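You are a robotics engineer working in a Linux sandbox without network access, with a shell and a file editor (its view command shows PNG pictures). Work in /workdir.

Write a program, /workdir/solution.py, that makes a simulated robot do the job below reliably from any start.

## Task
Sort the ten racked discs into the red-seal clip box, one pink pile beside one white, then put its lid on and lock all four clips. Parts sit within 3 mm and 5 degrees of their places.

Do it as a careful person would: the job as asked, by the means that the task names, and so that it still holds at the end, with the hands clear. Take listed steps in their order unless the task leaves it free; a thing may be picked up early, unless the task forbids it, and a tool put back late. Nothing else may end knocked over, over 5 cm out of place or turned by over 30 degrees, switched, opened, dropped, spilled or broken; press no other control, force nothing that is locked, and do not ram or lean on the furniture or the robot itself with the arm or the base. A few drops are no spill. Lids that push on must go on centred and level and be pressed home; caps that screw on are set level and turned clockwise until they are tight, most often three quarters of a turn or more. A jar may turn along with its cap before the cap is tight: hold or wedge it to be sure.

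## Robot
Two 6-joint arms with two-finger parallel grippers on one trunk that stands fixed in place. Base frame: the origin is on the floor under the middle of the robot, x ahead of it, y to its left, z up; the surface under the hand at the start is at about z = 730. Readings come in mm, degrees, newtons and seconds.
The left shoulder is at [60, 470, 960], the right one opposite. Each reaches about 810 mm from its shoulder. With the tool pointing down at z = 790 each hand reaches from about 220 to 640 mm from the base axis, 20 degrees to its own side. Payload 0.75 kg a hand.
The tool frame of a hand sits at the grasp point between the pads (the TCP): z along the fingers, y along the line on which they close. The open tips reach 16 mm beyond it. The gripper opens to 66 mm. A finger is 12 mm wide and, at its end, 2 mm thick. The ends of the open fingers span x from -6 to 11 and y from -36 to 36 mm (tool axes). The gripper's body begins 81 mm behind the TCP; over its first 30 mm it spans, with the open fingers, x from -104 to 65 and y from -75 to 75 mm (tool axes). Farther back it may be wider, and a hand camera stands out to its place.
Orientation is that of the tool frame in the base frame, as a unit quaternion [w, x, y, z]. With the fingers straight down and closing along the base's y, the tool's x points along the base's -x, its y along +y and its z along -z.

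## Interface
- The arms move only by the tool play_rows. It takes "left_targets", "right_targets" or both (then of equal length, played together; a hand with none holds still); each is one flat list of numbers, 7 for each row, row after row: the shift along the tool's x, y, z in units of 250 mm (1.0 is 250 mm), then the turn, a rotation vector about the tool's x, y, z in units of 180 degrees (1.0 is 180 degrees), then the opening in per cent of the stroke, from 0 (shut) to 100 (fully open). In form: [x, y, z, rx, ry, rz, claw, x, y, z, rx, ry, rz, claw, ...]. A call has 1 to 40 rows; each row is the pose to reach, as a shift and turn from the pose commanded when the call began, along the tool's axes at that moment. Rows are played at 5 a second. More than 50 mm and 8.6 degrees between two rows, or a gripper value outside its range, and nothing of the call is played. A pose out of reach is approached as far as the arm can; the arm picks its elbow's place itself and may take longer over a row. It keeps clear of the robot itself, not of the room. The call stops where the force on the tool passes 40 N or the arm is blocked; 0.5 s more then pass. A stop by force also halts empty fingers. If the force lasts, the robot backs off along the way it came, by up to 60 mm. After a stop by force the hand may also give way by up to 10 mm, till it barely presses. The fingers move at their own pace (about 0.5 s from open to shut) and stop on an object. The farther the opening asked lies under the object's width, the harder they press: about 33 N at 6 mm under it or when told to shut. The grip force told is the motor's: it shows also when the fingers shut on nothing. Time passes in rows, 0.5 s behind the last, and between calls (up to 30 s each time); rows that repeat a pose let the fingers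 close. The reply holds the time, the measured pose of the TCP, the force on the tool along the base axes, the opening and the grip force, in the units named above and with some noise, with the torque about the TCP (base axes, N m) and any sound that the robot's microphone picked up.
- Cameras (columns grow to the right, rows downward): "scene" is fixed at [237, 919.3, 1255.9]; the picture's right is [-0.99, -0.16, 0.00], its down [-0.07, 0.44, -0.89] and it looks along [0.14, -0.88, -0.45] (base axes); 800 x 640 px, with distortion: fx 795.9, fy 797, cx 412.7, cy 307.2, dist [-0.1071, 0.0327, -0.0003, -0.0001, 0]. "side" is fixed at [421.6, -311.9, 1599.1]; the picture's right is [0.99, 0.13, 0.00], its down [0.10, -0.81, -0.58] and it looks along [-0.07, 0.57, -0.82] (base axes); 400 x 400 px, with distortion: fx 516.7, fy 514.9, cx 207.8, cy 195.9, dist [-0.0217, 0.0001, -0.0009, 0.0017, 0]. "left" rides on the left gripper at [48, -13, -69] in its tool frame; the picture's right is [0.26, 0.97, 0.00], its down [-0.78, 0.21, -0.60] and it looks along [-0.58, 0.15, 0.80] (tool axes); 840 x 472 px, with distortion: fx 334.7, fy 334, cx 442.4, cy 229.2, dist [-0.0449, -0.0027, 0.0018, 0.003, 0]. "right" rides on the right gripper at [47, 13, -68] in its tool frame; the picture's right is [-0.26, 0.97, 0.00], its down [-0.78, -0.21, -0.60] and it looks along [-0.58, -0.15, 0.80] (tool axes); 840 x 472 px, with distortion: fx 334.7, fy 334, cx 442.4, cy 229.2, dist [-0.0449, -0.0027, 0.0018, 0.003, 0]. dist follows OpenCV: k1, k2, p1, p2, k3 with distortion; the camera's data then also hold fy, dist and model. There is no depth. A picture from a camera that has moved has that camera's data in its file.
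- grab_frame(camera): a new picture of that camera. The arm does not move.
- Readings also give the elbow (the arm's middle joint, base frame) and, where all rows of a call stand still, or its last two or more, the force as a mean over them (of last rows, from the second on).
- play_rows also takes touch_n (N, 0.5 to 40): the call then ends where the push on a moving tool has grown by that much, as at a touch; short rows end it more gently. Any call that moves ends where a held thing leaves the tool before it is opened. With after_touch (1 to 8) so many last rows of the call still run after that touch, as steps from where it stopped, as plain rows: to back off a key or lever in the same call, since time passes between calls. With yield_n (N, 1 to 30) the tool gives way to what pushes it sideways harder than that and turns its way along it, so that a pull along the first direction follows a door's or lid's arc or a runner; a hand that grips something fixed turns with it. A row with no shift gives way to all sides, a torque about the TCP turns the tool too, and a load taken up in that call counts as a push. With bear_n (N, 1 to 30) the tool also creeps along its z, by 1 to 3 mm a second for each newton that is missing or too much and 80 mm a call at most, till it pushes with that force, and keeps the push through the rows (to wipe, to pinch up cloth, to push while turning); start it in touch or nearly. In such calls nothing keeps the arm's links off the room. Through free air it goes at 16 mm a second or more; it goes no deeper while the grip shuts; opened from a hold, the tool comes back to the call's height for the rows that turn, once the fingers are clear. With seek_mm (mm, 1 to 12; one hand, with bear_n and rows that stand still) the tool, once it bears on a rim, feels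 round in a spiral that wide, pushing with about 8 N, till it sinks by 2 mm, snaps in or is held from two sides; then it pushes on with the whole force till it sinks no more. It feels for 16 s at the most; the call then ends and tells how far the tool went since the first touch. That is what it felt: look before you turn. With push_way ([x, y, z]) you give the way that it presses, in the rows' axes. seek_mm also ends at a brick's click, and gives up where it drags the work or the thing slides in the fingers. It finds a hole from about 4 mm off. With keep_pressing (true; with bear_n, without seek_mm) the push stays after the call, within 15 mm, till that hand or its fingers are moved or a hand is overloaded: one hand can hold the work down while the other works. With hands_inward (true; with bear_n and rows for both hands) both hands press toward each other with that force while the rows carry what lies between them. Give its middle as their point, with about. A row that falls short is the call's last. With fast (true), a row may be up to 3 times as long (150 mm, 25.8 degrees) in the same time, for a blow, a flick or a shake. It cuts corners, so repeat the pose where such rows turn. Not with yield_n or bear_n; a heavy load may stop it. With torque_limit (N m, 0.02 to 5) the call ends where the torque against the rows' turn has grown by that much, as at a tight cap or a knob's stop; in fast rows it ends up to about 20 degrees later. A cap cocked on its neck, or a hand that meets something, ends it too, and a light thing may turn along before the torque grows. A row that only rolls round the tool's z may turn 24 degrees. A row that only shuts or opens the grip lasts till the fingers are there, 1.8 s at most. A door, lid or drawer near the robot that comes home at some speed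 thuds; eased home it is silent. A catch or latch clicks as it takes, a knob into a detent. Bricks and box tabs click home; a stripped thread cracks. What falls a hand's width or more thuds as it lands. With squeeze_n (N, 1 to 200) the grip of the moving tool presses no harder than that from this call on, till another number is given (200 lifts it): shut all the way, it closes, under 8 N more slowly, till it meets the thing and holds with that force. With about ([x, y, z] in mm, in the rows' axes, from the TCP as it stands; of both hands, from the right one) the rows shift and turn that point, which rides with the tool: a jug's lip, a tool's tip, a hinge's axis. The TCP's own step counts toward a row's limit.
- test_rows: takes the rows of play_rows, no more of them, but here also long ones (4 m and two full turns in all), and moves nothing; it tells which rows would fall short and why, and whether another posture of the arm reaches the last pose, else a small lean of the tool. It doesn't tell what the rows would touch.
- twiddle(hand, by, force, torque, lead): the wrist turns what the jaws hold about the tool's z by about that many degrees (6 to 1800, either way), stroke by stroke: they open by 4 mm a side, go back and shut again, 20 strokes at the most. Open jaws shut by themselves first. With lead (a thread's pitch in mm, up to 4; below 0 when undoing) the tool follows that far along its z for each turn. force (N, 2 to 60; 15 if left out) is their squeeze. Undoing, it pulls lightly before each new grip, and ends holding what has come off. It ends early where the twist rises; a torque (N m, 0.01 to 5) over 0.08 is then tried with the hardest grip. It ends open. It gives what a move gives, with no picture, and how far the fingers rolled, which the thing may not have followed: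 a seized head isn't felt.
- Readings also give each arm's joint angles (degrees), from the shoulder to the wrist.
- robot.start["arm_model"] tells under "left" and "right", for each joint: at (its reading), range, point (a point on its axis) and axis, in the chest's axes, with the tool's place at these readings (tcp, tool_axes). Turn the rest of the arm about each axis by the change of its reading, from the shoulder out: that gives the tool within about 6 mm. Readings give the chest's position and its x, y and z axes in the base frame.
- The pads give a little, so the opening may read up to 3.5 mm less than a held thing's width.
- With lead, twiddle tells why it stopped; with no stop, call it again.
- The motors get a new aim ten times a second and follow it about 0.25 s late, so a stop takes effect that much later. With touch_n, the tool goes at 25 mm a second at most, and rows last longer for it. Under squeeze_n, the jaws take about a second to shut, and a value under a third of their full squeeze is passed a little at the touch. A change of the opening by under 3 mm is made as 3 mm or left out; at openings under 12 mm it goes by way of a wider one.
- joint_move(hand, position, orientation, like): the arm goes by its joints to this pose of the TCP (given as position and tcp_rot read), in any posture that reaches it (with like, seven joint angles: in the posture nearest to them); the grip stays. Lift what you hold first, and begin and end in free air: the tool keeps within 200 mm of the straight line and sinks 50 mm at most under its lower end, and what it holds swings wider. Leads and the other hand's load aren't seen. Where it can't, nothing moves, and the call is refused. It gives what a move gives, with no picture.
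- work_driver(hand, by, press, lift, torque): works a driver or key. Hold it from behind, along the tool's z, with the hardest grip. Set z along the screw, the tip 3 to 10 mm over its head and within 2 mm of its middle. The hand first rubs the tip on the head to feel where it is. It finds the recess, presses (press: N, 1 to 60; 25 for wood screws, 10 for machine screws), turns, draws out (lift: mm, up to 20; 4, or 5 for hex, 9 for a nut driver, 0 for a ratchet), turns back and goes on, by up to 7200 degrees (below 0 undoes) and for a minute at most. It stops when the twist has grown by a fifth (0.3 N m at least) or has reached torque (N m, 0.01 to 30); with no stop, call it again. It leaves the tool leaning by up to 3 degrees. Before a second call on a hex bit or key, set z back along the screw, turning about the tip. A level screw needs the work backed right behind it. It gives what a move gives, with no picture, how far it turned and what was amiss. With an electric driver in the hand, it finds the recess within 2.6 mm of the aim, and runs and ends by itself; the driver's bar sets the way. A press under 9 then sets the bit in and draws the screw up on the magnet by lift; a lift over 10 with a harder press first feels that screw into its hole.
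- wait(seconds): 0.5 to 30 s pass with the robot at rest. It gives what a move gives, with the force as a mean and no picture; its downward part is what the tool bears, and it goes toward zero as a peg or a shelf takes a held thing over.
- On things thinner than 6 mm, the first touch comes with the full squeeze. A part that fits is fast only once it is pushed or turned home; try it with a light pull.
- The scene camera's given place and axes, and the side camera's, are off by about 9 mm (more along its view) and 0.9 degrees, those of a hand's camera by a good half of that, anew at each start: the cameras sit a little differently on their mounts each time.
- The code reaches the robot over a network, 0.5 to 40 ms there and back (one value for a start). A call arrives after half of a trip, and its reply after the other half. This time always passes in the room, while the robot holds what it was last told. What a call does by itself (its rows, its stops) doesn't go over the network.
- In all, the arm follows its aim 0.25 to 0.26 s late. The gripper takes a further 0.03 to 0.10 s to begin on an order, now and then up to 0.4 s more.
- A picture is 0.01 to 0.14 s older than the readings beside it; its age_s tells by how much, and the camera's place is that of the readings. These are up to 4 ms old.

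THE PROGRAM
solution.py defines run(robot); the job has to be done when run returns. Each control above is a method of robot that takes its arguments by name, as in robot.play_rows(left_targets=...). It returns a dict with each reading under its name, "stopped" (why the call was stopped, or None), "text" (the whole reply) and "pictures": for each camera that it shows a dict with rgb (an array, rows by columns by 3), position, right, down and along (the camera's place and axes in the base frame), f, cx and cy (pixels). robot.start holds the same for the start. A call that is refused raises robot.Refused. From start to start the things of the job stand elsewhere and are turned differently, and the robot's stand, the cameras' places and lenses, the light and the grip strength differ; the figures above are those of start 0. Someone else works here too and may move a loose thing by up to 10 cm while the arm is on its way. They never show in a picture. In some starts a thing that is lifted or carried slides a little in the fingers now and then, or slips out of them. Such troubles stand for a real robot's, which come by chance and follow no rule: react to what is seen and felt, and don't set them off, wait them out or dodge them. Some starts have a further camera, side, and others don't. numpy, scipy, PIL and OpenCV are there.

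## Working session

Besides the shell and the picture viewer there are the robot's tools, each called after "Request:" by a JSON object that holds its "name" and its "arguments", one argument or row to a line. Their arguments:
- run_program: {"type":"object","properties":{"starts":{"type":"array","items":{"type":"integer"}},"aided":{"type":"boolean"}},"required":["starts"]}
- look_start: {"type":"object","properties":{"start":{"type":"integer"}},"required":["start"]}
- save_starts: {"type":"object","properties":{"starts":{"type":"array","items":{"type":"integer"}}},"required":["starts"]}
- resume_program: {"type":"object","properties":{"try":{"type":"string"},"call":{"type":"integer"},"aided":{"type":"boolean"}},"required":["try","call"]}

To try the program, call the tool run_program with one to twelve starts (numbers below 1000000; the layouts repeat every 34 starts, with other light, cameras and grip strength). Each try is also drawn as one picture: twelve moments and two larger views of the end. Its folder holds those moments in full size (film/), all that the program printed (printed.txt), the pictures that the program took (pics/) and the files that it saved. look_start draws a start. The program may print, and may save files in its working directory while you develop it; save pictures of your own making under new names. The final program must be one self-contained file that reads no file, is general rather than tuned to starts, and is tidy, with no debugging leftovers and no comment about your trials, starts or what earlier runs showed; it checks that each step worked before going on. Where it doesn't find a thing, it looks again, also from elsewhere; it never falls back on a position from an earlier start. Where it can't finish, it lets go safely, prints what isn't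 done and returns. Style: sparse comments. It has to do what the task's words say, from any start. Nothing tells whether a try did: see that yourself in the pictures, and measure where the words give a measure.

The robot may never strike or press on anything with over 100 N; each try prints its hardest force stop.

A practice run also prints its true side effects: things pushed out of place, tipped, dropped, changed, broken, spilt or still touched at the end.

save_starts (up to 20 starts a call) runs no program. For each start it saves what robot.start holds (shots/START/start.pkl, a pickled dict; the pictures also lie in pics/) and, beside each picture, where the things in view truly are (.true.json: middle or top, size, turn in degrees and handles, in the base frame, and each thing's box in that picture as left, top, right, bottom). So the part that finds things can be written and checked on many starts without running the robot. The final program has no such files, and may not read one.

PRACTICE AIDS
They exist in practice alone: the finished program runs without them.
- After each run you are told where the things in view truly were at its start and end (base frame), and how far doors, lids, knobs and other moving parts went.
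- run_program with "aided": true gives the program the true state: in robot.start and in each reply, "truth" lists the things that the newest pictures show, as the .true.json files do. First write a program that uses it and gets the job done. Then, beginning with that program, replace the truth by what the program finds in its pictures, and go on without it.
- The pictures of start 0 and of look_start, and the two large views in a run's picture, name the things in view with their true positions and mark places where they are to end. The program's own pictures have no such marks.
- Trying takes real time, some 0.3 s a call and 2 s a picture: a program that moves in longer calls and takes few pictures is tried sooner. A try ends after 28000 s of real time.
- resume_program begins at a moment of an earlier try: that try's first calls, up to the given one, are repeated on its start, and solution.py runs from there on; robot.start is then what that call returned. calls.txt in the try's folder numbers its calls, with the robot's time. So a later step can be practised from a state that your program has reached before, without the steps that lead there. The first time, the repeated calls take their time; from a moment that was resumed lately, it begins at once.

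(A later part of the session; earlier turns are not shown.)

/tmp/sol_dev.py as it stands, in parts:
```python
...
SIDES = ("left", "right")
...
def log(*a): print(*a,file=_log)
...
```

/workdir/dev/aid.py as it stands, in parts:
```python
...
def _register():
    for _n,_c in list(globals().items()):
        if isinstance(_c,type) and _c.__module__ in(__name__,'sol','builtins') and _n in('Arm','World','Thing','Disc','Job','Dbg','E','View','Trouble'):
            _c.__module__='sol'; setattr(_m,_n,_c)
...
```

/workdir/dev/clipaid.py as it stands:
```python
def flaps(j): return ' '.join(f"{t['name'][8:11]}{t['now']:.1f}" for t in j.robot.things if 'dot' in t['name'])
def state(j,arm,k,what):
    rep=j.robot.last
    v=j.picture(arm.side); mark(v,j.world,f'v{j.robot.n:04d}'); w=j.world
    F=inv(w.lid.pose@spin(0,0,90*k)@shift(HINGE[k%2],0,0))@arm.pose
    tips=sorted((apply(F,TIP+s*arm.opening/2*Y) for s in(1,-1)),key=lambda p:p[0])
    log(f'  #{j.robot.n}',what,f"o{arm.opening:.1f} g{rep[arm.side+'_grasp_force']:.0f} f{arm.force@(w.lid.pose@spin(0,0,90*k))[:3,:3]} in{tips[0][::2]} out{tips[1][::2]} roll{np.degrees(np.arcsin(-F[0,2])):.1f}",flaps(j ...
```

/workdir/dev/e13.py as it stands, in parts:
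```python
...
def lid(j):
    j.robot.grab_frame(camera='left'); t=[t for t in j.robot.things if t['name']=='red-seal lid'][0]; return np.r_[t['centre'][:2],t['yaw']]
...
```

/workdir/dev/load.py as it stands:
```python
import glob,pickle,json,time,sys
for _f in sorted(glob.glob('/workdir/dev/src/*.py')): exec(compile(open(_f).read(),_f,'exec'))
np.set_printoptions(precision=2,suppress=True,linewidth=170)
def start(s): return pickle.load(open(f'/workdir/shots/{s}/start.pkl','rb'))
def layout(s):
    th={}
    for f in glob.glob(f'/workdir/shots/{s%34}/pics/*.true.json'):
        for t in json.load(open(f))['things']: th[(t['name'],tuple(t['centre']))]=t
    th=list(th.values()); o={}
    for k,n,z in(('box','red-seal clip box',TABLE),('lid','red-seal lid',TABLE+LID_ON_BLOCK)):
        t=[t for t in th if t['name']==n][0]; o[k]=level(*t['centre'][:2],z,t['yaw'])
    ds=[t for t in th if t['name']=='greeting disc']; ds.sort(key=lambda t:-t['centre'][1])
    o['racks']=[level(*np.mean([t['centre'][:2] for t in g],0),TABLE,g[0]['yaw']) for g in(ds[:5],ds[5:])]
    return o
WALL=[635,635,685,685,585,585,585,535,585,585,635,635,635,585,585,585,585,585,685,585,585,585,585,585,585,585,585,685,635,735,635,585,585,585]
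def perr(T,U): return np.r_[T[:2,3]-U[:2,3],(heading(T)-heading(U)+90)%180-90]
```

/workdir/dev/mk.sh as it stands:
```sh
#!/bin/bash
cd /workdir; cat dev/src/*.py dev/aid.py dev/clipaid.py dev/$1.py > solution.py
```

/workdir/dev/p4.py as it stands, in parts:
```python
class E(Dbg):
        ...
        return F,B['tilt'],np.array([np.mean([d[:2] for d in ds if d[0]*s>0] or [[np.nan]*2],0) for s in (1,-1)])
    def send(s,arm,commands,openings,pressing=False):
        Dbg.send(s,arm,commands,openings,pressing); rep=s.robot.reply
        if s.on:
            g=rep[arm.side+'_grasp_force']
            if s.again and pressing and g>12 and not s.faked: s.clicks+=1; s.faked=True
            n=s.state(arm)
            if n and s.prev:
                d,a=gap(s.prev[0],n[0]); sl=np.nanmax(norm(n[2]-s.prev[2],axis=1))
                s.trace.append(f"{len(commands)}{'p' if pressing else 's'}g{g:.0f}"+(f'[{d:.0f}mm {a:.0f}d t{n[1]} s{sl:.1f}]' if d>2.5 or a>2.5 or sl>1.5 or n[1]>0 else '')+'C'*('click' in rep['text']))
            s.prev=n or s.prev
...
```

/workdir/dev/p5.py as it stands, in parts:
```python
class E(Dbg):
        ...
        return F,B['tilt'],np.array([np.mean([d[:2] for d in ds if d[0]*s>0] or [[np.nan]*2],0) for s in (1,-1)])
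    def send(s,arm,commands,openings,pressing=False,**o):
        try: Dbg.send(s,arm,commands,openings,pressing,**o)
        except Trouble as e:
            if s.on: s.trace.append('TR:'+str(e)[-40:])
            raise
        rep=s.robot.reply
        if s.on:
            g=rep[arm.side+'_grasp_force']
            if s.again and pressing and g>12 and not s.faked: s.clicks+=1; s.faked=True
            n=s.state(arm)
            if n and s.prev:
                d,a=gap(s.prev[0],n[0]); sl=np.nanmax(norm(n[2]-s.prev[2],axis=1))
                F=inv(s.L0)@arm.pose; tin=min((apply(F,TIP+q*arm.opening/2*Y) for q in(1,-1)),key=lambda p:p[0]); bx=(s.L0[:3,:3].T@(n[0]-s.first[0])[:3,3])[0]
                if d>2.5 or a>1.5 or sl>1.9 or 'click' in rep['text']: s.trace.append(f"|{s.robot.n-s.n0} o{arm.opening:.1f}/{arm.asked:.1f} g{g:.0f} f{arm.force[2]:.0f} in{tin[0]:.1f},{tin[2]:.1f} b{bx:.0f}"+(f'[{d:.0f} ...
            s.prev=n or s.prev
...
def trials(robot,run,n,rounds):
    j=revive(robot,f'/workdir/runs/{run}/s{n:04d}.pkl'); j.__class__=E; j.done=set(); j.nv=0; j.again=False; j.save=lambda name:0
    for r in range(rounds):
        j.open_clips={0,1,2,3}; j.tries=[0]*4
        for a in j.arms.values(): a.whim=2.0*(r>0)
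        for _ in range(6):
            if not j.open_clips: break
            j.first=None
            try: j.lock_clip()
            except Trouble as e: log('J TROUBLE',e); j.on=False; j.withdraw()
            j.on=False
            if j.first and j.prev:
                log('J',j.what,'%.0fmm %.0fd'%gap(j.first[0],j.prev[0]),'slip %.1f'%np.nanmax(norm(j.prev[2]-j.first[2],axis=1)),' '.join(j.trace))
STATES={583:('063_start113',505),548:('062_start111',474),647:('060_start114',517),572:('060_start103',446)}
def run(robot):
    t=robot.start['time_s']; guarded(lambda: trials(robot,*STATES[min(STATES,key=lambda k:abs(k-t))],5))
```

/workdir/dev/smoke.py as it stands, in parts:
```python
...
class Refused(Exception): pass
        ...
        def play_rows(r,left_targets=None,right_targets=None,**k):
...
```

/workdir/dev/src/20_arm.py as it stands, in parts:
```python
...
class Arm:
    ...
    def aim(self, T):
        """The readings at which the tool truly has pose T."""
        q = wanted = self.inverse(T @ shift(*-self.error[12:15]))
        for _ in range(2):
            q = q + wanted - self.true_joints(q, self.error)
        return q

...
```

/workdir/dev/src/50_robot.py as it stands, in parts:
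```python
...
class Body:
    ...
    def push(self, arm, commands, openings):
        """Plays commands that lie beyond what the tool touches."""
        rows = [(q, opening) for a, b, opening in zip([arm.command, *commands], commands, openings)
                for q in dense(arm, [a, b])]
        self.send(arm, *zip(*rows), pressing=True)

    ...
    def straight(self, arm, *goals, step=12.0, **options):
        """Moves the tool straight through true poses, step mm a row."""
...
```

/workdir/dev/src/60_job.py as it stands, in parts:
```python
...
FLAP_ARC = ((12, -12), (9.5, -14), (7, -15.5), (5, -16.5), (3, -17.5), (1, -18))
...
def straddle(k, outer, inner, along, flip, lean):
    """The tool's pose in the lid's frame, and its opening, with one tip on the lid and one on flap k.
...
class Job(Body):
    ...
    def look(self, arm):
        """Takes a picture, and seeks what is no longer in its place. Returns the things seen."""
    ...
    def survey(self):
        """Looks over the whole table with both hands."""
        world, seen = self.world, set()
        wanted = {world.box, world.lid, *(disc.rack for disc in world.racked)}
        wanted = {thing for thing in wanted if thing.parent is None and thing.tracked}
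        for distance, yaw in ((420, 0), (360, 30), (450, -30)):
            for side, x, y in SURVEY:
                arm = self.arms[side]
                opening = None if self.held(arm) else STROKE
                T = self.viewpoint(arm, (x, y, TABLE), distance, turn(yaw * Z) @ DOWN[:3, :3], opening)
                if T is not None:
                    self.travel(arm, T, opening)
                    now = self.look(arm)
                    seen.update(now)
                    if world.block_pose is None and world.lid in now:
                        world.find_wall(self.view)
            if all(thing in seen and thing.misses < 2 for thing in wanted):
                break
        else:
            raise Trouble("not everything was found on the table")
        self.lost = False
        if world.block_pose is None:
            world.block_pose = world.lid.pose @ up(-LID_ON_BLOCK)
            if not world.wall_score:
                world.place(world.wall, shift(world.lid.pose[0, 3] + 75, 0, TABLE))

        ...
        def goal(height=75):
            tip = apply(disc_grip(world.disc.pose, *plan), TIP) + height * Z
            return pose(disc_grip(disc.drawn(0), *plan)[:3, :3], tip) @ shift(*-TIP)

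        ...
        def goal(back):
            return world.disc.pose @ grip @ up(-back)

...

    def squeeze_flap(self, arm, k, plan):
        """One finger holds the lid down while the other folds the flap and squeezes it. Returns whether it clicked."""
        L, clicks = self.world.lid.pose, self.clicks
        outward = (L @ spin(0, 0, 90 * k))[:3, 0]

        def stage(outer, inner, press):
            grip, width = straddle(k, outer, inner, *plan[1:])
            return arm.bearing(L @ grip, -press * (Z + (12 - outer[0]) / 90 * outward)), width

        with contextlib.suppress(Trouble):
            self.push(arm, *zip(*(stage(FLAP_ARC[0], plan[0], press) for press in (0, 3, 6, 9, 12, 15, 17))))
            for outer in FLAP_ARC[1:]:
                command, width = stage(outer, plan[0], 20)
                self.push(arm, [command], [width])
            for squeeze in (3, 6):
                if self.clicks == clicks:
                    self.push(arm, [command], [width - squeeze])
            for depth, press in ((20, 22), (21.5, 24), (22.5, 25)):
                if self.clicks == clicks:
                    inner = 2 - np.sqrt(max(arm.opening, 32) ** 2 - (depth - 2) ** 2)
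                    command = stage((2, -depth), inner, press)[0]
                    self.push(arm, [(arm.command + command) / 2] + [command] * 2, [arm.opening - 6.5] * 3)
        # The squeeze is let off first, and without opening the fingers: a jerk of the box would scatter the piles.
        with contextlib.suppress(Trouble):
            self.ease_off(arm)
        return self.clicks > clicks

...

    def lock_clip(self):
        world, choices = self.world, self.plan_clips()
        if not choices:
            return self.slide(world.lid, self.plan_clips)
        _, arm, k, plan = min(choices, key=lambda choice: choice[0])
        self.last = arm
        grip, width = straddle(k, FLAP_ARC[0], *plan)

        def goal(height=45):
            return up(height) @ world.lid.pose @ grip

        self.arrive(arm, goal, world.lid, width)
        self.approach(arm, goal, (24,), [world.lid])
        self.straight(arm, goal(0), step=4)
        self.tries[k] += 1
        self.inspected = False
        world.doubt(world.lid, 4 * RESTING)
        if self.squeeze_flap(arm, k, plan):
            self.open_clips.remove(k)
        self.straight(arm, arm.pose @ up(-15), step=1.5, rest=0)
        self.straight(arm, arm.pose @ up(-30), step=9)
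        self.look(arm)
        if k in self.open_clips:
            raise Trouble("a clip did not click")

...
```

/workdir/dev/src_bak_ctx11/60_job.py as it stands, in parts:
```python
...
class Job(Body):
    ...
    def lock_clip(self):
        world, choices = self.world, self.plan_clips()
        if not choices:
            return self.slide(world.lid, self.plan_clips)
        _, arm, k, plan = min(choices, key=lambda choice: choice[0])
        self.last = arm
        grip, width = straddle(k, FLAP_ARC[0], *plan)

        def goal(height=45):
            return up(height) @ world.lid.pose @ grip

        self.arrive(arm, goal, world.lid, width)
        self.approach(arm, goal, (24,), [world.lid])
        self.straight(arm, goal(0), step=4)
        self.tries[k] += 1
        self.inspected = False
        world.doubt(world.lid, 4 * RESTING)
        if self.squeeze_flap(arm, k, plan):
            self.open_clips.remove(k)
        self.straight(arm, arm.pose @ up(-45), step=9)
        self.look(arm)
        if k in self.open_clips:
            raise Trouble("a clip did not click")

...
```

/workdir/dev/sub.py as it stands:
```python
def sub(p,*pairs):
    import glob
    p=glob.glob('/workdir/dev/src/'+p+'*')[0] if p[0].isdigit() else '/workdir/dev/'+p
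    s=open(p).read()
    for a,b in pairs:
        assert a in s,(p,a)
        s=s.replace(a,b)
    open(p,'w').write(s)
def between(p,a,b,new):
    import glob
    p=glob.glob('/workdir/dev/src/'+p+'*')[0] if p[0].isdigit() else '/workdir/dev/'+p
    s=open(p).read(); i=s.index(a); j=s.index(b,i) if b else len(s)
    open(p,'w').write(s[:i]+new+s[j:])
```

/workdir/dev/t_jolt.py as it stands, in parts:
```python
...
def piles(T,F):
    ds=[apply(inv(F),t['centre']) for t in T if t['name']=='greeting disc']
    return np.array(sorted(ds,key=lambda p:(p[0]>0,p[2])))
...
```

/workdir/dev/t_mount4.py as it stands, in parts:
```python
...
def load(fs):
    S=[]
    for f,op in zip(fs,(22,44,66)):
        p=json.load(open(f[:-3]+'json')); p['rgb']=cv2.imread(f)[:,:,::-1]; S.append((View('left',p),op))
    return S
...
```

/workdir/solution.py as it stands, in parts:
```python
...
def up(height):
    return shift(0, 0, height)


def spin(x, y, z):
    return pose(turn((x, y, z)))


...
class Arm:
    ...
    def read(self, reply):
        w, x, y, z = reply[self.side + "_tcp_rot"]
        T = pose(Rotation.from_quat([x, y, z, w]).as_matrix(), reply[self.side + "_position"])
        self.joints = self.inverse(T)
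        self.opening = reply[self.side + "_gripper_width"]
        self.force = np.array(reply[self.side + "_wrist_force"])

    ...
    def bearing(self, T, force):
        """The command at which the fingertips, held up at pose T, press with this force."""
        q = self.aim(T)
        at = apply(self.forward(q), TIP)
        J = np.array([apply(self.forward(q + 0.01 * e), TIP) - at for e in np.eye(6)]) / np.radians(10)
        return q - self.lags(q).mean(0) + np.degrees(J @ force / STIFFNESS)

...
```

Request:
{"name": "resume_program", "arguments": {
  "try": "062_start111",
  "call": 474,
  "aided": true
}}

```text
start 111: the program ran to its end; ended at 882 s after 181 calls; force stops 0; side effects: none; picture: runs/083_start111/film.png
truly, at the start (base frame, mm): red-seal clip box middle [338.0, 102.0, 760.0], turned -42.0 degrees; greeting disc middle [340.0, 297.0, 775.0], turned -67.0 degrees; greeting disc middle [373.0, 311.0, 775.0], turned -67.0 degrees; greeting disc middle [406.0, 325.0, 775.0], turned -67.0 degrees; greeting disc middle [440.0, 339.0, 775.0], turned -67.0 degrees; greeting disc middle [473.0, 353.0, 775.0], turned -67.0 degrees; greeting disc middle [228.0, -94.0, 775.0], turned -99.0 degrees; greeting disc middle [263.0, -100.0, 775.0], turned -99.0 degrees; greeting disc middle [299.0, -106.0, 775.0], turned -99.0 degrees; greeting disc middle [334.0, -112.0, 775.0], turned -99.0 degrees; greeting disc middle [370.0, -118.0, 775.0], turned -99.0 degrees; red-seal lid middle [493.0, 10.0, 776.0], turned -111.0 degrees; red lid one-dot clip middle [460.0, -76.0, 780.0], turned to 0.0 degrees (shut 90.0, open 0.0); red lid four-dot clip middle [433.0, 33.0, 780.0], turned to 0.0 degrees (shut 90.0, open 0.0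); disc rack middle [299.0, -106.0, 744.0], turned -99.0 degrees; disc rack middle [406.0, 325.0, 744.0], turned -67.0 degrees
truly, at the end (base frame, mm): red-seal clip box middle [282.0, 220.0, 760.0], turned -44.0 degrees; greeting disc middle [259.0, 241.0, 734.0], turned -129.0 degrees; greeting disc middle [303.0, 190.0, 734.0], turned -148.0 degrees; greeting disc middle [303.0, 190.0, 736.0], turned -149.0 degrees; greeting disc middle [305.0, 192.0, 739.0], turned -118.0 degrees; greeting disc middle [258.0, 243.0, 737.0], turned -147.0 degrees; greeting disc middle [303.0, 190.0, 737.0], turned -128.0 degrees; greeting disc middle [257.0, 243.0, 739.0], turned -158.0 degrees; greeting disc middle [256.0, 242.0, 740.0], turned -174.0 degrees; red-seal lid middle [281.0, 220.0, 792.0], turned -44.0 degrees; red lid three-dot clip middle [215.0, 285.0, 795.0], turned to 0.1 degrees (shut 90.0, open 0.0); red lid two-dot clip middle [327.0, 267.0, 795.0], turned to 0.1 degrees (shut 90.0, open 0.0); red lid four-dot clip middle [236.0, 174.0, 795.0], turned to 0.1 degrees (shut 90.0, open 0.0); red lid one-dot clip middle [348.0, 156.0, 795.0], turned to 0.1 degrees (shut 90.0, open 0.0); disc rack middle [406.0, 326.0, 744.0], turned -68.0 degrees; lid block middle [493.0, 10.0, 752.0], turned -111.0 degrees
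truly, parts that move: red lid one-dot clip turns from 90 (shut) to 0 (open) degrees: 0 at the start, 0 to 0.1 on the way, 0.1 at the end; red lid four-dot clip turns from 90 (shut) to 0 (open) degrees: 0 at the start, 0 to 0.1 on the way, 0.1 at the end; red lid three-dot clip turns from 90 (shut) to 0 (open) degrees: 0 at the start, 0 to 0.1 on the way, 0.1 at the end; red lid two-dot clip turns from 90 (shut) to 0 (open) degrees: 0 at the start, 0 to 0.1 on the way, 0.1 at the end
```

```bash
cd /workdir; d=$(ls -d runs/* | tail -1); echo $d; grep "^J" $d/log.txt | cut -c1-320
```

```text
runs/083_start111
J TROUBLE the lid has moved
J 35,0,20 .[4mm 0d s0.9][8mm 1d s0.3]|.[3mm 0d s0.8][7mm 1d s0.6]|[7mm 1d s1.3]
J 0,6,20 .[4mm 1d s0.9][5mm 0d s1.3]|.[5mm 0d s0.8][5mm 0d s1.1]|[3mm 0d s0.8][6mm 8d s6.9]|[3mm 0d s1.0][4mm 0d s0.6][6mm 0d s0.7]
J 35,0,12 [4mm 1d s0.8][3mm 0d s0.4][5mm 1d s0.5]|[3mm 1d s0.7][3mm 0d s0.6][4mm 0d s0.8][4mm 1d s1.1][4mm 0d s0.6]|[9mm 1d s0.5]|[8mm 1d s0.6]
```

```bash
cd /workdir; cp dev/src_bak_ctx11/60_job.py dev/src_bak_ctx11/50_robot.py dev/src/; python3 - <<'E'
exec(open('dev/sub.py').read())
between('60','    def squeeze_flap','    def lock_clip','''    def squeeze_flap(self, arm, k, plan):
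        """One finger holds the lid down while the other folds the flap and squeezes it. Returns whether it clicked.

        The tips come on and off the lid briskly: while they merely graze it, the box may jump under the piles.
        """
        L, clicks = self.world.lid.pose, self.clicks
        outward = (L @ spin(0, 0, 90 * k))[:3, 0]

        def stage(outer, inner, press, height=0):
            grip, width = straddle(k, outer, inner, *plan[1:])
            return arm.bearing(up(height) @ L @ grip, -press * (Z + (12 - outer[0]) / 90 * outward)), width

        stages = [stage(FLAP_ARC[0], plan[0], press, height) for press, height in ((0, 16), (0, 7), (14, 0), (18, 0))]
        commands, widths = zip(*stages, *(stage(outer, plan[0], 20) for outer in FLAP_ARC[1:]))
        with contextlib.suppress(Trouble):
            self.push(arm, commands + commands[-1:] * 2, [*widths, *widths[-1] - np.array([3, 6])])
            for depth, press in ((20, 22), (21.5, 24), (22.5, 25)):
                if self.clicks == clicks:
                    inner = 2 - np.sqrt(max(arm.opening, 32) ** 2 - (depth - 2) ** 2)
                    command = stage((2, -depth), inner, press)[0]
                    self.push(arm, [(arm.command + command) / 2] + [command] * 2, [arm.opening - 6.5] * 3)
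        leaving = [arm.bearing(arm.pose @ up(-back), -press * Z) for back, press in ((0, 8), (10, 0), (25, 0), (45, 0))]
        self.push(arm, [arm.command, *leaving], [max(arm.opening - 1.2, arm.asked)] * 5)
        return self.clicks > clicks

''')
sub('60',("        self.straight(arm, goal(0), step=4)\n        self.tries[k] += 1","        self.tries[k] += 1"),
("        self.straight(arm, arm.pose @ up(-45), step=9)\n        self.look(arm)\n        if k in","        self.look(arm)\n        if k in"))
s=open('/workdir/dev/p5.py').read()
s=s.replace("def send(s,arm,commands,openings,pressing=False,**o)","def send(s,arm,commands,openings,pressing=False)").replace(",pressing,**o)",",pressing)")
s=s.replace("if d>2.5 or a>1.5 or sl>1.9 or 'click' in rep['text']:","if d>2.5 or a>1.5 or sl>1.9 or 'click' in rep['text'] or (not s.again):")
s=s.replace("' '.join(j.trace))","' '.join(j.trace),[t['now'] for t in j.robot.things if 'dot' in t['name'] and 2<abs(t['now'])<89] or '')")
open('/workdir/dev/p5.py','w').write(s)
E
dev/mk.sh p5; python3 -c "import ast;ast.parse(open('/workdir/solution.py').read())"
```

```text
(no output)
```

Request:
{"name": "resume_program", "arguments": {
  "try": "062_start111",
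  "call": 474,
  "aided": true
}}

```text
start 111: the program ran to its end; ended at 931 s after 307 calls; force stops 1, the hardest at 40 N; side effects: none; picture: runs/084_start111/film.png
truly, at the start (base frame, mm): red-seal clip box middle [338.0, 102.0, 760.0], turned -42.0 degrees; greeting disc middle [340.0, 297.0, 775.0], turned -67.0 degrees; greeting disc middle [373.0, 311.0, 775.0], turned -67.0 degrees; greeting disc middle [406.0, 325.0, 775.0], turned -67.0 degrees; greeting disc middle [440.0, 339.0, 775.0], turned -67.0 degrees; greeting disc middle [473.0, 353.0, 775.0], turned -67.0 degrees; greeting disc middle [228.0, -94.0, 775.0], turned -99.0 degrees; greeting disc middle [263.0, -100.0, 775.0], turned -99.0 degrees; greeting disc middle [299.0, -106.0, 775.0], turned -99.0 degrees; greeting disc middle [334.0, -112.0, 775.0], turned -99.0 degrees; greeting disc middle [370.0, -118.0, 775.0], turned -99.0 degrees; red-seal lid middle [493.0, 10.0, 776.0], turned -111.0 degrees; red lid one-dot clip middle [460.0, -76.0, 780.0], turned to 0.0 degrees (shut 90.0, open 0.0); red lid four-dot clip middle [433.0, 33.0, 780.0], turned to 0.0 degrees (shut 90.0, open 0.0); disc rack middle [299.0, -106.0, 744.0], turned -99.0 degrees; disc rack middle [406.0, 325.0, 744.0], turned -67.0 degrees
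truly, at the end (base frame, mm): red-seal clip box middle [322.0, 111.0, 760.0], turned -42.0 degrees; greeting disc middle [298.0, 133.0, 734.0], turned -125.0 degrees; greeting disc middle [348.0, 86.0, 734.0], turned -140.0 degrees; greeting disc middle [296.0, 136.0, 736.0], turned -125.0 degrees; greeting disc middle [348.0, 87.0, 736.0], turned -140.0 degrees; greeting disc middle [350.0, 88.0, 739.0], turned -110.0 degrees; greeting disc middle [296.0, 135.0, 737.0], turned -144.0 degrees; greeting disc middle [348.0, 87.0, 737.0], turned -119.0 degrees; greeting disc middle [296.0, 136.0, 739.0], turned -155.0 degrees; greeting disc middle [294.0, 134.0, 740.0], turned -170.0 degrees; red-seal lid middle [321.0, 111.0, 792.0], turned -43.0 degrees; red lid three-dot clip middle [260.0, 167.0, 785.0], turned to 90.0 degrees (shut 90.0, open 0.0); red lid four-dot clip middle [284.0, 71.0, 785.0], turned to 90.0 degrees (shut 90.0, open 0.0); red lid two-dot clip middle [359.0, 152.0, 785.0], turned to 90.0 degrees (shut 90.0, open 0.0); red lid one-dot clip middle [382.0, 55.0, 785.0], turned to 90.0 degrees (shut 90.0, open 0.0); disc rack middle [406.0, 326.0, 744.0], turned -68.0 degrees
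truly, parts that move: red lid one-dot clip turns from 90 (shut) to 0 (open) degrees: 0 at the start, 0 to 90 on the way, 90 at the end; red lid four-dot clip turns from 90 (shut) to 0 (open) degrees: 0 at the start, 0 to 90 on the way, 90 at the end; red lid three-dot clip turns from 90 (shut) to 0 (open) degrees: 0 at the start, 0 to 90 on the way, 90 at the end; red lid two-dot clip turns from 90 (shut) to 0 (open) degrees: 0 at the start, 0 to 90 on the way, 90 at the end
```

```bash
cd /workdir; d=$(ls -d runs/* | tail -1); echo $d; grep "^J" $d/log.txt | cut -c1-320
```

```text
runs/084_start111
J l k1 [-48   0  90   0] 0mm 0d slip 0.9 |2 o50.4/45.5 g15 f21 in-46.1,-1.7 b0C |4 o49.3/49.2 g0 f-7 in-35.2,34.4 b0 
J l k3 [-48   0 -90   0] 2mm 0d slip 1.1 |2 o50.9/45.5 g18 f20 in-46.4,-1.3 b-1C |4 o50.0/49.7 g0 f-9 in-33.1,33.3 b-1 
J l k2 [-48   0 -90 -20] 3mm 1d slip 0.8 |2 o52.0/45.5 g19 f22 in-48.4,0.2 b-1C |4 o50.9/50.8 g0 f-3 in-36.8,39.9 b-3 
J l k0 [-48   0  90   0] 1mm 0d slip 1.1 |2 o49.1/45.5 g11 f22 in-46.0,-1.4 b-2 |4 o44.6/42.6 g6 f23 in-42.7,-1.5 b-3C |6 o42.7/43.4 g0 f-6 in-29.3,38.3 b-1 
J l k3 [-48   0 -90   0] 1mm 0d slip 0.9  
J l k1 [-48   0  90   0] 1mm 0d slip 0.6  
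J l k2 [-48   0  90  10] 1mm 0d slip 1.1  
J TROUBLE a clip did not click
J l k0 [-48   0  90   0] 1mm 0d slip 0.7 TR: commanded pose is now the measured one) 
J l k0 [-48   0  90   0] 1mm 0d slip 0.4  
J l k3 [-48   0 -90   0] 1mm 1d slip 1.4  
J l k1 [-48   0  90   0] 1mm 0d slip 0.6  
J l k2 [-48   0  90  10] 4mm 0d slip 0.8 |4 o49.0/48.7 g0 f2 in-27.0,30.9 b4[4mm 0d t0 s0.7] 
J TROUBLE the left arm did not get there (it fell short)
J l k0 [-48   0 -90   0] 2mm 0d slip 0.8  
J l k3 [-48   0 -90   0] 2mm 0d slip 0.7  
J l k1 [-48   0  90   0] 2mm 1d slip 0.5  
J l k2 [-48   0 -90 -10] 3mm 0d slip 0.5  
J l k0 [-48   0  90   0] 1mm 0d slip 1.0  
J l k3 [-48   0 -90   0] 2mm 1d slip 1.2  
J l k1 [-48   0  90   0] 3mm 1d slip 0.5  
J l k2 [-48   0  90   0] 0mm 0d slip 0.7  
J l k0 [-48   0  90   0] 1mm 0d slip 0.8  
```

```bash
cd /workdir; grep -n -B3 -A1 "TROUBLE" runs/084_start111/log.txt | cut -c1-700; sed -i 's/-t))\],5))/-t))],3))/' dev/p5.py; dev/mk.sh p5
```

```text
35-  #569 l t0.1 o61.0 corr[-0.  -0.2  0. ] r1:37/46 lid:105/124 Elid[-1.  -1.4  0.2]
36-   #572 play_rows stopped in row 5 (left hand): the force on the tool passed its limit at 40 N (the readings are from after the stop); the commanded pose is now the measured one ['stops so far: 1, the hardest at 40 N', 'stopped in row 5 (left hand): the force on the tool passed its limit at 40 N (the readings are from after the stop); the commanded pose is now the measured one']
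37-  #575 l t0.1 o57.2 corr[-0.   0.  -0.2] r1:38/43 lid:111/128 Elid[-1.4 -0.   0.3]
38:J TROUBLE a clip did not click
39-J l k0 [-48   0  90   0] 1mm 0d slip 0.7 TR: commanded pose is now the measured one) 
--
54-  #631 l t0.1 o61.0 corr[0.1 0.  0. ] r0:62/64 lid:110/125 Elid[-1.3 -1.3  0.5]
55-  #640 l t0.1 o49.0 corr[ 0.2  0.  -0.1] r0:62/65 lid:119/124 Elid[-0.3 -0.7  0.9]
56-J l k2 [-48   0  90  10] 4mm 0d slip 0.8 |4 o49.0/48.7 g0 f2 in-27.0,30.9 b4[4mm 0d t0 s0.7] 
57:J TROUBLE the left arm did not get there (it fell short)
58-  #645 l t0.1 o60.8 corr[ 0.1 -0.3  0.1] r0:101/104 lid:78/86 Elid[-0.6 -0.6  1. ]
```

Request:
{"name": "resume_program", "arguments": {
  "try": "063_start113",
  "call": 505,
  "aided": true
}}

```text
start 113: the program ran to its end; ended at 887 s after 189 calls; force stops 2, the hardest at 48 N; side effects: none; picture: runs/085_start113/film.png
truly, at the start (base frame, mm): red-seal clip box middle [365.0, 33.0, 760.0], turned 25.0 degrees; greeting disc middle [292.0, 302.0, 775.0], turned -111.0 degrees; greeting disc middle [325.0, 289.0, 775.0], turned -111.0 degrees; greeting disc middle [359.0, 276.0, 775.0], turned -111.0 degrees; greeting disc middle [392.0, 263.0, 775.0], turned -111.0 degrees; greeting disc middle [426.0, 250.0, 775.0], turned -111.0 degrees; greeting disc middle [434.0, -159.0, 775.0], turned -88.0 degrees; greeting disc middle [470.0, -157.0, 775.0], turned -88.0 degrees; greeting disc middle [506.0, -156.0, 775.0], turned -88.0 degrees; greeting disc middle [542.0, -154.0, 775.0], turned -88.0 degrees; greeting disc middle [578.0, -153.0, 775.0], turned -88.0 degrees; red-seal lid middle [542.0, 19.0, 776.0], turned -93.0 degrees; red lid four-dot clip middle [477.0, 22.0, 780.0],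 turned to 0.0 degrees (shut 90.0, open 0.0); disc rack middle [359.0, 276.0, 744.0], turned -111.0 degrees; red lid three-dot clip middle [546.0, 111.0, 780.0], turned to 0.0 degrees (shut 90.0, open 0.0); disc rack middle [506.0, -156.0, 744.0], turned -88.0 degrees
truly, at the end (base frame, mm): red-seal clip box middle [451.0, -131.0, 760.0], turned -19.0 degrees; greeting disc middle [480.0, -149.0, 734.0], turned -118.0 degrees; greeting disc middle [415.0, -125.0, 733.0], turned -100.0 degrees; greeting disc middle [480.0, -149.0, 736.0], turned -118.0 degrees; greeting disc middle [481.0, -147.0, 733.0], turned -116.0 degrees; greeting disc middle [415.0, -126.0, 735.0], turned -101.0 degrees; greeting disc middle [415.0, -124.0, 737.0], turned -102.0 degrees; greeting disc middle [480.0, -149.0, 740.0], turned -117.0 degrees; greeting disc middle [414.0, -126.0, 736.0], turned -102.0 degrees; greeting disc middle [480.0, -149.0, 737.0], turned -132.0 degrees; greeting disc middle [480.0, -149.0, 739.0], turned -117.0 degrees; red-seal lid middle [451.0, -131.0, 792.0], turned 161.0 degrees; red lid one-dot clip middle [372.0, -104.0, 785.0], turned to 90.0 degrees (shut 90.0, open 0.0); red lid four-dot clip middle [469.0, -79.0, 785.0], turned to 90.0 degrees (shut 90.0, open 0.0); red lid two-dot clip middle [433.0, -183.0, 785.0], turned to 90.0 degrees (shut 90.0, open 0.0); red lid three-dot clip middle [529.0, -158.0, 785.0], turned to 90.0 degrees (shut 90.0, open 0.0)
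truly, parts that move: red lid four-dot clip turns from 90 (shut) to 0 (open) degrees: 0 at the start, 0 to 90 on the way, 90 at the end; red lid three-dot clip turns from 90 (shut) to 0 (open) degrees: 0 at the start, 0 to 90 on the way, 90 at the end; red lid one-dot clip turns from 90 (shut) to 0 (open) degrees: 0 at the start, 0 to 90 on the way, 90 at the end; red lid two-dot clip turns from 90 (shut) to 0 (open) degrees: 0 at the start, 0 to 90 on the way, 90 at the end
```

```bash
cd /workdir; d=$(ls -d runs/* | tail -1); echo $d; grep "^J" $d/log.txt | cut -c1-320;  grep "^   #" $d/log.txt | grep -v "heard: click\|time_s" | cut -c1-400
```

```text
runs/085_start113
J r k3 [-48   0  90   0] 1mm 0d slip 1.1 |2 o50.8/45.5 g18 f21 in-46.1,-1.2 b-0C |4 o49.8/49.6 g0 f-6 in-34.0,35.5 b-1 
J r k2 [-48   0 -90   0] 1mm 0d slip 0.8 |2 o48.6/45.5 g10 f20 in-45.0,-1.4 b0C |4 o47.5/47.4 g1 f0 in-45.2,-0.9 b-1 
J TROUBLE the right arm did not get there (it fell short)
J TROUBLE the lid has moved
J l k1 [-38   0 -90 -20] 1mm 0d slip 0.2 |2 o40.7/36.2 g16 f21 in-35.4,0.2 b0C |4 o39.7/39.5 g0 f-5 in-20.2,32.8 b1 
J TROUBLE no arm reaches far enough at the lid
J l k2 [-48   0  90 -20] 2mm 1d slip 1.4  
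J r k3 [-48   0  90   0] 1mm 0d slip 1.0  
J r k1 [-48   0 -90 -20] 2mm 0d slip 0.8  
J TROUBLE the right arm did not get there (stopped in row 3 (right hand): the force on the tool passed its limit at 48 N (the readings are from after the stop); the commanded pose is now the measured one)
J r k0 [-48   0  90 -30] 5mm 1d slip 1.0 |2 o50.4/45.5 g17 f23 in-47.2,0.5 b-2[3mm 1d t0 s0.6]C |4 o49.4/49.2 g0 f-8 in-37.8,27.8 b-4 
J r k2 [-48   0 -90   0] 3mm 1d slip 1.6  
J TROUBLE the right arm did not get there (it fell short)
J TROUBLE the lid is not where it was
J TROUBLE the lid is not where it was
J TROUBLE the lid is not where it was
J TROUBLE the lid is not where it was
   #533 play_rows None ["right hand out of reach, approached as far as the arm can: row 1 (row 1: the arm can't take that pose from this posture; short by 0.0 mm and 4.0 degrees)"]
   #539 play_rows None ["left joints allow a turn about the tool's z of: [160.0, -190.0]"]
   #611 play_rows stopped in row 3 (right hand): the force on the tool passed its limit at 48 N (the readings are from after the stop); the commanded pose is now the measured one ['stopped in row 3 (right hand): the force on the tool passed its limit at 48 N (the readings are from after the stop); the commanded pose is now the measured one']
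```

```bash
cd /workdir; sed -n 1,22p runs/085_start113/log.txt | cut -c1-200 | tail -14; cat > /tmp/j.py <<'E'
import os
exec(open('/workdir/dev/load.py').read())
cwd=os.getcwd(); os.chdir('/tmp'); exec(open('/workdir/dev/aid.py').read()); os.chdir(cwd); _register()
j=pickle.load(open('/workdir/runs/063_start113/s0505.pkl','rb'))
arm=j.arms['right']; L=j.world.lid.pose
for outer in (FLAP_ARC[0],FLAP_ARC[-1]):
    g,w=straddle(2,outer,-48,0,-90,0); print(arm.aim(L@g),arm.bearing(L@g,-20*Z))
s=start(0)
for side in SIDES: print(s['arm_model'][side]['range'],s['arm_model'][side]['at'])
E
python3 /tmp/j.py; sed -n 1,157p dev/src/40_plan.py
```

```text
   #531 play_rows None ['heard: click']
   #533 play_rows None ["right hand out of reach, approached as far as the arm can: row 1 (row 1: the arm can't take that pose from this posture; short by 0.0 mm and 4.0 degrees)"]
  #535 r t0.1 o47.5 corr[-0.4 -0.2 -0.3] r0:44/44 lid:121/122 Elid[-7.1 -3.1 -1.1]
J r k2 [-48   0 -90   0] 1mm 0d slip 0.8 |2 o48.6/45.5 g10 f20 in-45.0,-1.4 b0C |4 o47.5/47.4 g1 f0 in-45.2,-0.9 b-1 
J TROUBLE the right arm did not get there (it fell short)
   #539 play_rows None ["left joints allow a turn about the tool's z of: [160.0, -190.0]"]
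  #540 l t0.5 o61.0 corr[0. 0. 0.] !r1:13/82 !lid:0/60
  #542 l t0.5 o61.0 corr[0. 0. 0.] !r1:22/104 !lid:0/136
  #544 l t0.2 o61.0 corr[ 0.2 -0.1 -0. ] r0:62/63 !r1:5/29 lid:83/83 Elid[-7.3 -3.5 -0.5]
J TROUBLE the lid has moved
  #546 l t0.1 o51.0 corr[0.2 0.  0.4] !r1:6/21 lid:62/62 Elid[-6.  -4.6 -0.6]
  #550 l t0.1 o51.0 corr[0. 0. 0.] !r1:6/18 lid:61/61 Elid[-5.8 -4.6 -0.5]
   #555 play_rows None ['heard: click']
  #559 l t0.1 o39.7 corr[ 0. -0. -0.] !r1:7/23 lid:63/63 Elid[-6.6 -4.5 -0.9]
[ 68.1  51.3  69.4 -10.1  48.9 -40.8] [ 68.   52.3  70.6  -8.8  49.4 -41. ]
[ 70.2  49.3  75.7 -20.6  39.7 -31.1] [ 70.1  50.4  77.  -18.7  40.5 -31.3]
[[-175.0, 175.0], [-104.0, 70.0], [0.0, 0.0], [2.0, 178.0], [-175.0, 175.0], [-105.0, 126.0], [-175.0, 175.0]] [13.75, -2.67, 0.0, 93.66, -0.13, 89.91, 13.65]
[[-175.0, 175.0], [-104.0, 70.0], [0.0, 0.0], [2.0, 178.0], [-175.0, 175.0], [-105.0, 126.0], [-175.0, 175.0]] [63.35, 32.32, 0.0, 57.81, 0.19, 90.83, 63.11]


# ---------------------------------------------------------------- planning

class Solid:
    """A convex part that rides with the tool, and the extra room it should be given."""

    def __init__(self, points, room):
        hull = ConvexHull(points)
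        self.points, self.room = hull.points[hull.vertices], room
        self.planes = np.unique(hull.equations.round(4), axis=0)

    def distance(self, P):
        return (P @ self.planes[:, :3].T + self.planes[:, 3]).max(1).min()


FINGER = [Solid(FINGER_HULLS[0], 0), Solid(np.vstack([FINGER_HULLS[1], grid((-28, 24), (2, 30), (-81,))]), 1)]
PALM = [Solid(grid((-22, 22), (-75, 75), (-111, -81)), 6),
        Solid(grid((-38, 38), (-36, 36), (-235, -111)), 6),
        Solid(np.vstack([grid((-125, -90), (-23, 23), (-150, -93)), grid((-20,), (-23, 23), (-150, -110))]), 6),
        Solid(grid((20, 68), (-30, 30), (-100, -62)), 4)]
LID_SHAPE = np.vstack([grid((-1, 1), (-1, 1), (-7.5, 3)) * (*half, 1) for half in
                       (LID, (HINGE[0] + FLAP_LENGTH, FLAP_HALF[0]), (FLAP_HALF[1], HINGE[1] + FLAP_LENGTH))])
DISC_SHAPE = np.vstack([circle(DISC_R, 12) + Y, circle(DISC_R, 12) - Y])


def border(hx, hy, z, step):
    xs, ys = (np.linspace(-h, h, int(2 * h / step) + 2) for h in (hx, hy))
    return np.vstack([grid(xs, (-hy, hy), (z,)), grid((-hx, hx), ys, (z,))])


CLOUDS = {"rack": np.vstack([border(RACK[0] - d, RACK[1], RACK[2], 9) for d in (0, 20)]),
          "box": np.vstack([border(79, 51.5, 60, 5), border(74.4, 46.9, 60, 4), border(73.8, 46.3, 42, 9)]),
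          "lid": np.vstack([border(*LID, 3, 7), border(HINGE[0] + FLAP_LENGTH, FLAP_HALF[0] - 8, 3, 9),
                            border(FLAP_HALF[1] - 10, HINGE[1] + FLAP_LENGTH, 3, 9)]),
          "block": border(*BLOCK, 7),
          "turret": np.vstack([apply(up(z) @ spin(90, 0, 0), circle(r, 40))
                               for z, r in ((-120, 100), *((z, 78) for z in range(-105, 61, 15)))]),
          "disc": np.vstack([circle(DISC_R, 40), circle(22, 14)])}


class Room:
    """What a hand must keep clear of, as the world stands now."""

    def __init__(self, world, skip=(), held=None):
        clouds = [grid((BENCH_EDGE,), np.arange(-500, 600, 10), (BENCH_TOP,))]
        clouds += [arm.shoulder + CLOUDS["turret"] for arm in world.arms.values()]
        clouds += [apply(t.pose, CLOUDS[t.kind]) for t in world.loose
                   if t.local is not None and not isinstance(t.parent, Arm) and t not in skip]
        clouds += [apply(T, CLOUDS["disc"]) for disc, T in world.standing()
                   if disc is not world.current or not isinstance(world.disc.parent, Arm)]
        if world.block_pose is not None:
            clouds.append(apply(world.block_pose, CLOUDS["block"]))
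        self.points, self.to_wall = np.vstack(clouds), -inv(world.wall.pose)[0]
        racks = [rack.pose[1, 3] for rack in world.racks if rack.local is not None]
        self.sides = np.add(sorted(racks) if len(racks) == 2 else (-200, 370), (-100, 100))
        self.load = []
        if held is not None:
            self.load = [Solid(apply(held.local, LID_SHAPE if held.kind == "lid" else DISC_SHAPE), 0)]

    def clearance(self, T, opening):
        P = apply(inv(T), self.points)
        P = np.vstack([P[norm(P - (0, 0, -60), axis=1) < 230], (0, 0, 999)])
        least = np.inf
        for solids, sign, out in ((PALM + self.load, 1, 0), (FINGER, 1, opening / 2), (FINGER, -1, opening / 2)):
            mirror = np.array([1, sign, 1])
            for solid in solids:
                x, y, z = apply(T, (solid.points + out * Y) * mirror).T
                # Cords and fittings may hang on the wall to either side of the work.
                fittings = np.minimum(abs(y - np.clip(y, *self.sides)), 40)
                wall = self.to_wall[0] * x + self.to_wall[1] * y + self.to_wall[3] - fittings
                fixed = np.min([z - TABLE, wall, np.maximum(x - BENCH_EDGE, z - BENCH_TOP)])
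                least = min(least, min(fixed, solid.distance(P * mirror - out * Y)) - solid.room)
        return least


def crowded(world, thing):
    """Whether a rack, or the lid with the box under it, all but touches something else."""
    own = apply(thing.pose, CLOUDS["box" if thing is world.lid else "rack"])[:, :2]
    others = [apply(t.pose, CLOUDS[t.kind]) for t in world.loose if t is not thing and t.parent is None]
    others = np.vstack([*others, apply(world.block_pose, CLOUDS["block"])])
    return own[:, 0].min() < BENCH_EDGE + 4 or distance_matrix(own, others[:, :2]).min() < 6


def strain(arm, q):
    """How awkward a posture is, and how far it lies from the present one."""
    near_limit = np.maximum(14 - np.minimum(q - JOINT_LOW, JOINT_HIGH - q), 0).sum()
    return 0.5 * near_limit + 0.02 * abs(q[3]) + 0.01 * abs(q[5]) + 0.008 * abs(q - arm.joints).sum()


def choose(arm, room, options, opening, need=2.0, ample=10.0):
    """The best of (cost, poses, plan) options that the arm reaches with room to spare: (cost, plan) or None."""
    ranked = []
    for cost, poses, plan in options:
        postures = []
        for T in poses:
            postures.append(arm.aim(T))
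            if not arm.reaches(postures[-1]):
                break
        else:
            if abs(np.diff(postures, axis=0)).max(initial=0) < 60:
                cost += max(strain(arm, q) for q in postures) + arm.whim * RNG.random()
                ranked.append((cost, poses, plan))
    best = None
    for cost, poses, plan in sorted(ranked, key=lambda option: option[0]):
        if best and cost >= best[0]:
            break
        clearance = np.inf
        for T, width in zip(poses, np.broadcast_to(opening, len(poses))):
            clearance = min(clearance, room.clearance(T, width))
            if clearance < need:
                break
        cost += 10 * max(ample - clearance, 0) / (ample - need)
        if clearance >= need and (best is None or cost < best[0]):
            best = cost, plan
    return best


def joint_path(arm, a, b, step=36.0):
    middle = arm.forward((a + b) / 2)
    length, angle = np.add(gap(arm.forward(a), middle), gap(middle, arm.forward(b)))
    n = int(max(2, np.ceil(length / step), np.ceil(angle / 6.5), np.ceil(abs(b - a).max() / 9)))
    return [a + (b - a) * i / n for i in range(1, n + 1)]


def lifted(arm, T, height, inward):
    """A pose raised by this height, and drawn toward the shoulder by a share of it."""
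    return shift(*height * (Z + inward * unit((arm.shoulder - T[:3, 3]) * (1, 1, 0)))) @ T


def raised(arm, q, height):
    return np.clip(arm.inverse(lifted(arm, arm.forward(q), height, 0.4)), JOINT_LOW, JOINT_HIGH)


def route(arm, room, goal, opening):
    """A path of readings to the goal, as low and direct as leaves room on the way."""
    start = arm.joints
    ends = [room.clearance(arm.true_pose(q), opening) for q in (start, goal)]
    best = None
    for first, last in ((0, 0), (40, 0), (0, 40), (40, 40), (90, 40), (40, 90), (90, 90), (150, 150), (230, 230)):
        stations = [start] + [raised(arm, q, h) for q, h in ((start, first), (goal, last)) if h] + [goal]
        path = [q for a, b in zip(stations, stations[1:]) for q in joint_path(arm, a, b)]
        spare = min(room.clearance(arm.true_pose(q), opening)
                    - min(24, ends[0] - 2 + 2 * (i + 1), ends[1] - 2 + 2 * (len(path) - 1 - i))
                    for i, q in enumerate(path))
        if spare >= 0:
            return path
        if best is None or spare > best[0]:
            best = spare, path
    if best[0] < -14:
        raise Trouble("no clear way for the arm")
    return best[1]


def sighting(R, mount, target, distance, aside):
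    """The tool's pose, turned by R, at which its camera sees the target clear of the fingers."""
    return pose(R, target - R @ (mount[:3, 3] * (1, 0, 1) + distance * unit(np.array([-0.36, aside, 1]))))
```

```bash
cd /workdir; sed -n 526,536p runs/085_start113/calls.txt; cat > dev/p7.py <<'E'
def run(robot):
    log('J',robot.start['text'][:900].replace('\n',' | '))
    for name,row in (('zero',[0]*6),('up',[0,0,-.04,0,0,0]),*[(f'r{i}{s}',[0,0,0,*(s*np.eye(3)[i]*5/180)]) for i in range(3) for s in (1,-1)]):
        log('J',name,robot.test_rows(right_targets=[*map(float,row),70.])['text'][:330].replace('\n',' | '))
    r=robot.play_rows(right_targets=[0,0,0,0,0,0,72.]); log('J',r['text'][:1500].replace('\n',' | '))
E
dev/mk.sh p7
```

```text
526 613.9 s grab_frame
527 615.1 s play_rows
528 616.2 s play_rows
529 617.4 s play_rows
530 617.4 s grab_frame
531 620.6 s play_rows
532 620.6 s grab_frame
533 622.7 s play_rows
534 622.7 s grab_frame
535 622.7 s grab_frame
536 628.3 s play_rows
```

Request:
{"name": "resume_program", "arguments": {
  "try": "085_start113",
  "call": 531,
  "aided": true
}}

```text
start 113: the program ran to its end; ended at 623 s after 9 calls; force stops 0; side effects: red box/cap is still touched; red box flap1 is still touched; picture: runs/086_start113/film.png
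truly, at the start (base frame, mm): red-seal clip box middle [365.0, 33.0, 760.0], turned 25.0 degrees; greeting disc middle [292.0, 302.0, 775.0], turned -111.0 degrees; greeting disc middle [325.0, 289.0, 775.0], turned -111.0 degrees; greeting disc middle [359.0, 276.0, 775.0], turned -111.0 degrees; greeting disc middle [392.0, 263.0, 775.0], turned -111.0 degrees; greeting disc middle [426.0, 250.0, 775.0], turned -111.0 degrees; greeting disc middle [434.0, -159.0, 775.0], turned -88.0 degrees; greeting disc middle [470.0, -157.0, 775.0], turned -88.0 degrees; greeting disc middle [506.0, -156.0, 775.0], turned -88.0 degrees; greeting disc middle [542.0, -154.0, 775.0], turned -88.0 degrees; greeting disc middle [578.0, -153.0, 775.0], turned -88.0 degrees; red-seal lid middle [542.0, 19.0, 776.0], turned -93.0 degrees; red lid four-dot clip middle [477.0, 22.0, 780.0], turned to 0.0 degrees (shut 90.0, open 0.0); disc rack middle [359.0, 276.0, 744.0], turned -111.0 degrees; red lid three-dot clip middle [546.0, 111.0, 780.0], turned to 0.0 degrees (shut 90.0, open 0.0); disc rack middle [506.0, -156.0, 744.0], turned -88.0 degrees
truly, at the end (base frame, mm): red-seal clip box middle [356.0, 28.0, 760.0], turned 26.0 degrees; greeting disc middle [388.0, 42.0, 734.0], turned -73.0 degrees; greeting disc middle [323.0, 14.0, 733.0], turned -55.0 degrees; greeting disc middle [387.0, 43.0, 736.0], turned -73.0 degrees; greeting disc middle [387.0, 44.0, 733.0], turned -71.0 degrees; greeting disc middle [323.0, 14.0, 735.0], turned -56.0 degrees; greeting disc middle [323.0, 12.0, 737.0], turned -57.0 degrees; greeting disc middle [388.0, 42.0, 740.0], turned -73.0 degrees; greeting disc middle [323.0, 13.0, 736.0], turned -58.0 degrees; greeting disc middle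 [387.0, 44.0, 737.0], turned -87.0 degrees; greeting disc middle [388.0, 42.0, 739.0], turned -72.0 degrees; red-seal lid middle [356.0, 28.0, 792.0], turned -154.0 degrees; red lid one-dot clip middle [281.0, -8.0, 785.0], turned to 90.0 degrees (shut 90.0, open 0.0); red lid two-dot clip middle [380.0, -22.0, 785.0], turned to 90.0 degrees (shut 90.0, open 0.0); red lid four-dot clip middle [328.0, 86.0, 795.0], turned to 0.0 degrees (shut 90.0, open 0.0); red lid three-dot clip middle [439.0, 67.0, 795.0], turned to 0.0 degrees (shut 90.0, open 0.0)
truly, parts that move: red lid four-dot clip turns from 90 (shut) to 0 (open) degrees: 0 at the start, 0 to 0 on the way, 0 at the end; red lid three-dot clip turns from 90 (shut) to 0 (open) degrees: 0 at the start, 0 to 0 on the way, 0 at the end; red lid two-dot clip turns from 90 (shut) to 0 (open) degrees: 0 at the start, 0 to 90 on the way, 90 at the end; red lid one-dot clip turns from 90 (shut) to 0 (open) degrees: 0 at the start, 0 to 90 on the way, 90 at the end
```

```bash
cd /workdir; d=$(ls -d runs/* | tail -1); echo $d; grep "^J" $d/log.txt
```

```text
runs/086_start113
J time_s: 620.6 | left_position: [249.1, 471.4, 1082.1] | left_tcp_rot: [-0.004, -0.052, 0.999, 0.0] | left_wrist_force: [-1.2, -0.4, -0.7] | left_mean force: [-0.06, -0.03, -0.1] | left_torque: [0.0, -0.04, 0.03] | left_gripper_width: 66.0 | left_grasp_force: 0.0 | left_joint angles: [-0.5, -31.8, 0.0, 115.0, 0.1, 97.2, 5.5] | left_elbow: [-47.1, 469.1, 1245.8] | right_position: [282.1, 17.0, 802.7] | right_tcp_rot: [-0.163, 0.83, -0.527, 0.079] | right_wrist_force: [-1.9, -1.9, 19.2] | right_mean force: [-0.81, 3.43, 21.5] | right_torque: [0.15, -0.15, 0.02] | right_gripper_width: 48.6 | right_grasp_force: 9.9 | right_joint angles: [70.2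, 37.9, 0.0, 86.9, -20.0, 40.4, -31.4] | right_elbow: [138.0, -252.0, 1159.9] | right joints allow a turn about the tool's z of: [200.0, -140.0] | chest position: [-0.2, 0.1, 960.0] | chest axes: [[1.0, 0.0, 0.0003], [0.0, 1.0, 0.0], [-0.0003, 0.0, 1.0]] | heard: click | stops so far: 1, the hardest 
J zero every row is in reach
J up every row is in reach
J r01 every row is in reach
J r0-1 every row is in reach
J r11 every row is in reach
J r1-1 every row is in reach
J r21 every row is in reach
J r2-1 every row is in reach
J time_s: 622.7 | left_position: [249.1, 471.4, 1082.1] | left_tcp_rot: [-0.004, -0.052, 0.999, 0.0] | left_wrist_force: [0.1, -0.1, 0.2] | left_mean force: [-0.18, 0.18, 0.08] | left_torque: [-0.03, 0.03, 0.0] | left_gripper_width: 66.0 | left_grasp_force: 0.0 | left_joint angles: [-0.5, -31.8, 0.0, 115.0, 0.1, 97.2, 5.5] | left_elbow: [-47.1, 469.1, 1245.8] | right_position: [282.8, 17.2, 803.1] | right_tcp_rot: [-0.164, 0.831, -0.525, 0.081] | right_wrist_force: [-1.8, -6.5, 0.5] | right_mean force: [0.36, 1.02, 0.57] | right_torque: [0.3, -0.14, 0.15] | right_gripper_width: 47.5 | right_grasp_force: 0.5 | right_joint angles: [70.2, 37.9, 0.0, 86.8, -20.4, 40.4, -31.4] | right_elbow: [138.0, -252.0, 1159.9] | right hand out of reach, approached as far as the arm can: row 1 (row 1: the arm can't take that pose from this posture; short by 0.0 mm and 4.0 degrees) | right joints allow a turn about the tool's z of: [200.0, -140.0] | chest position: [-0.0, 0.1, 960.0] | chest axes: [[1.0, 0.0, 0.0], [0.0, 1.0, 0.0], [0.0, 0.0, 1.0]] | stops so far: 1, the hardest at 40 N
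```

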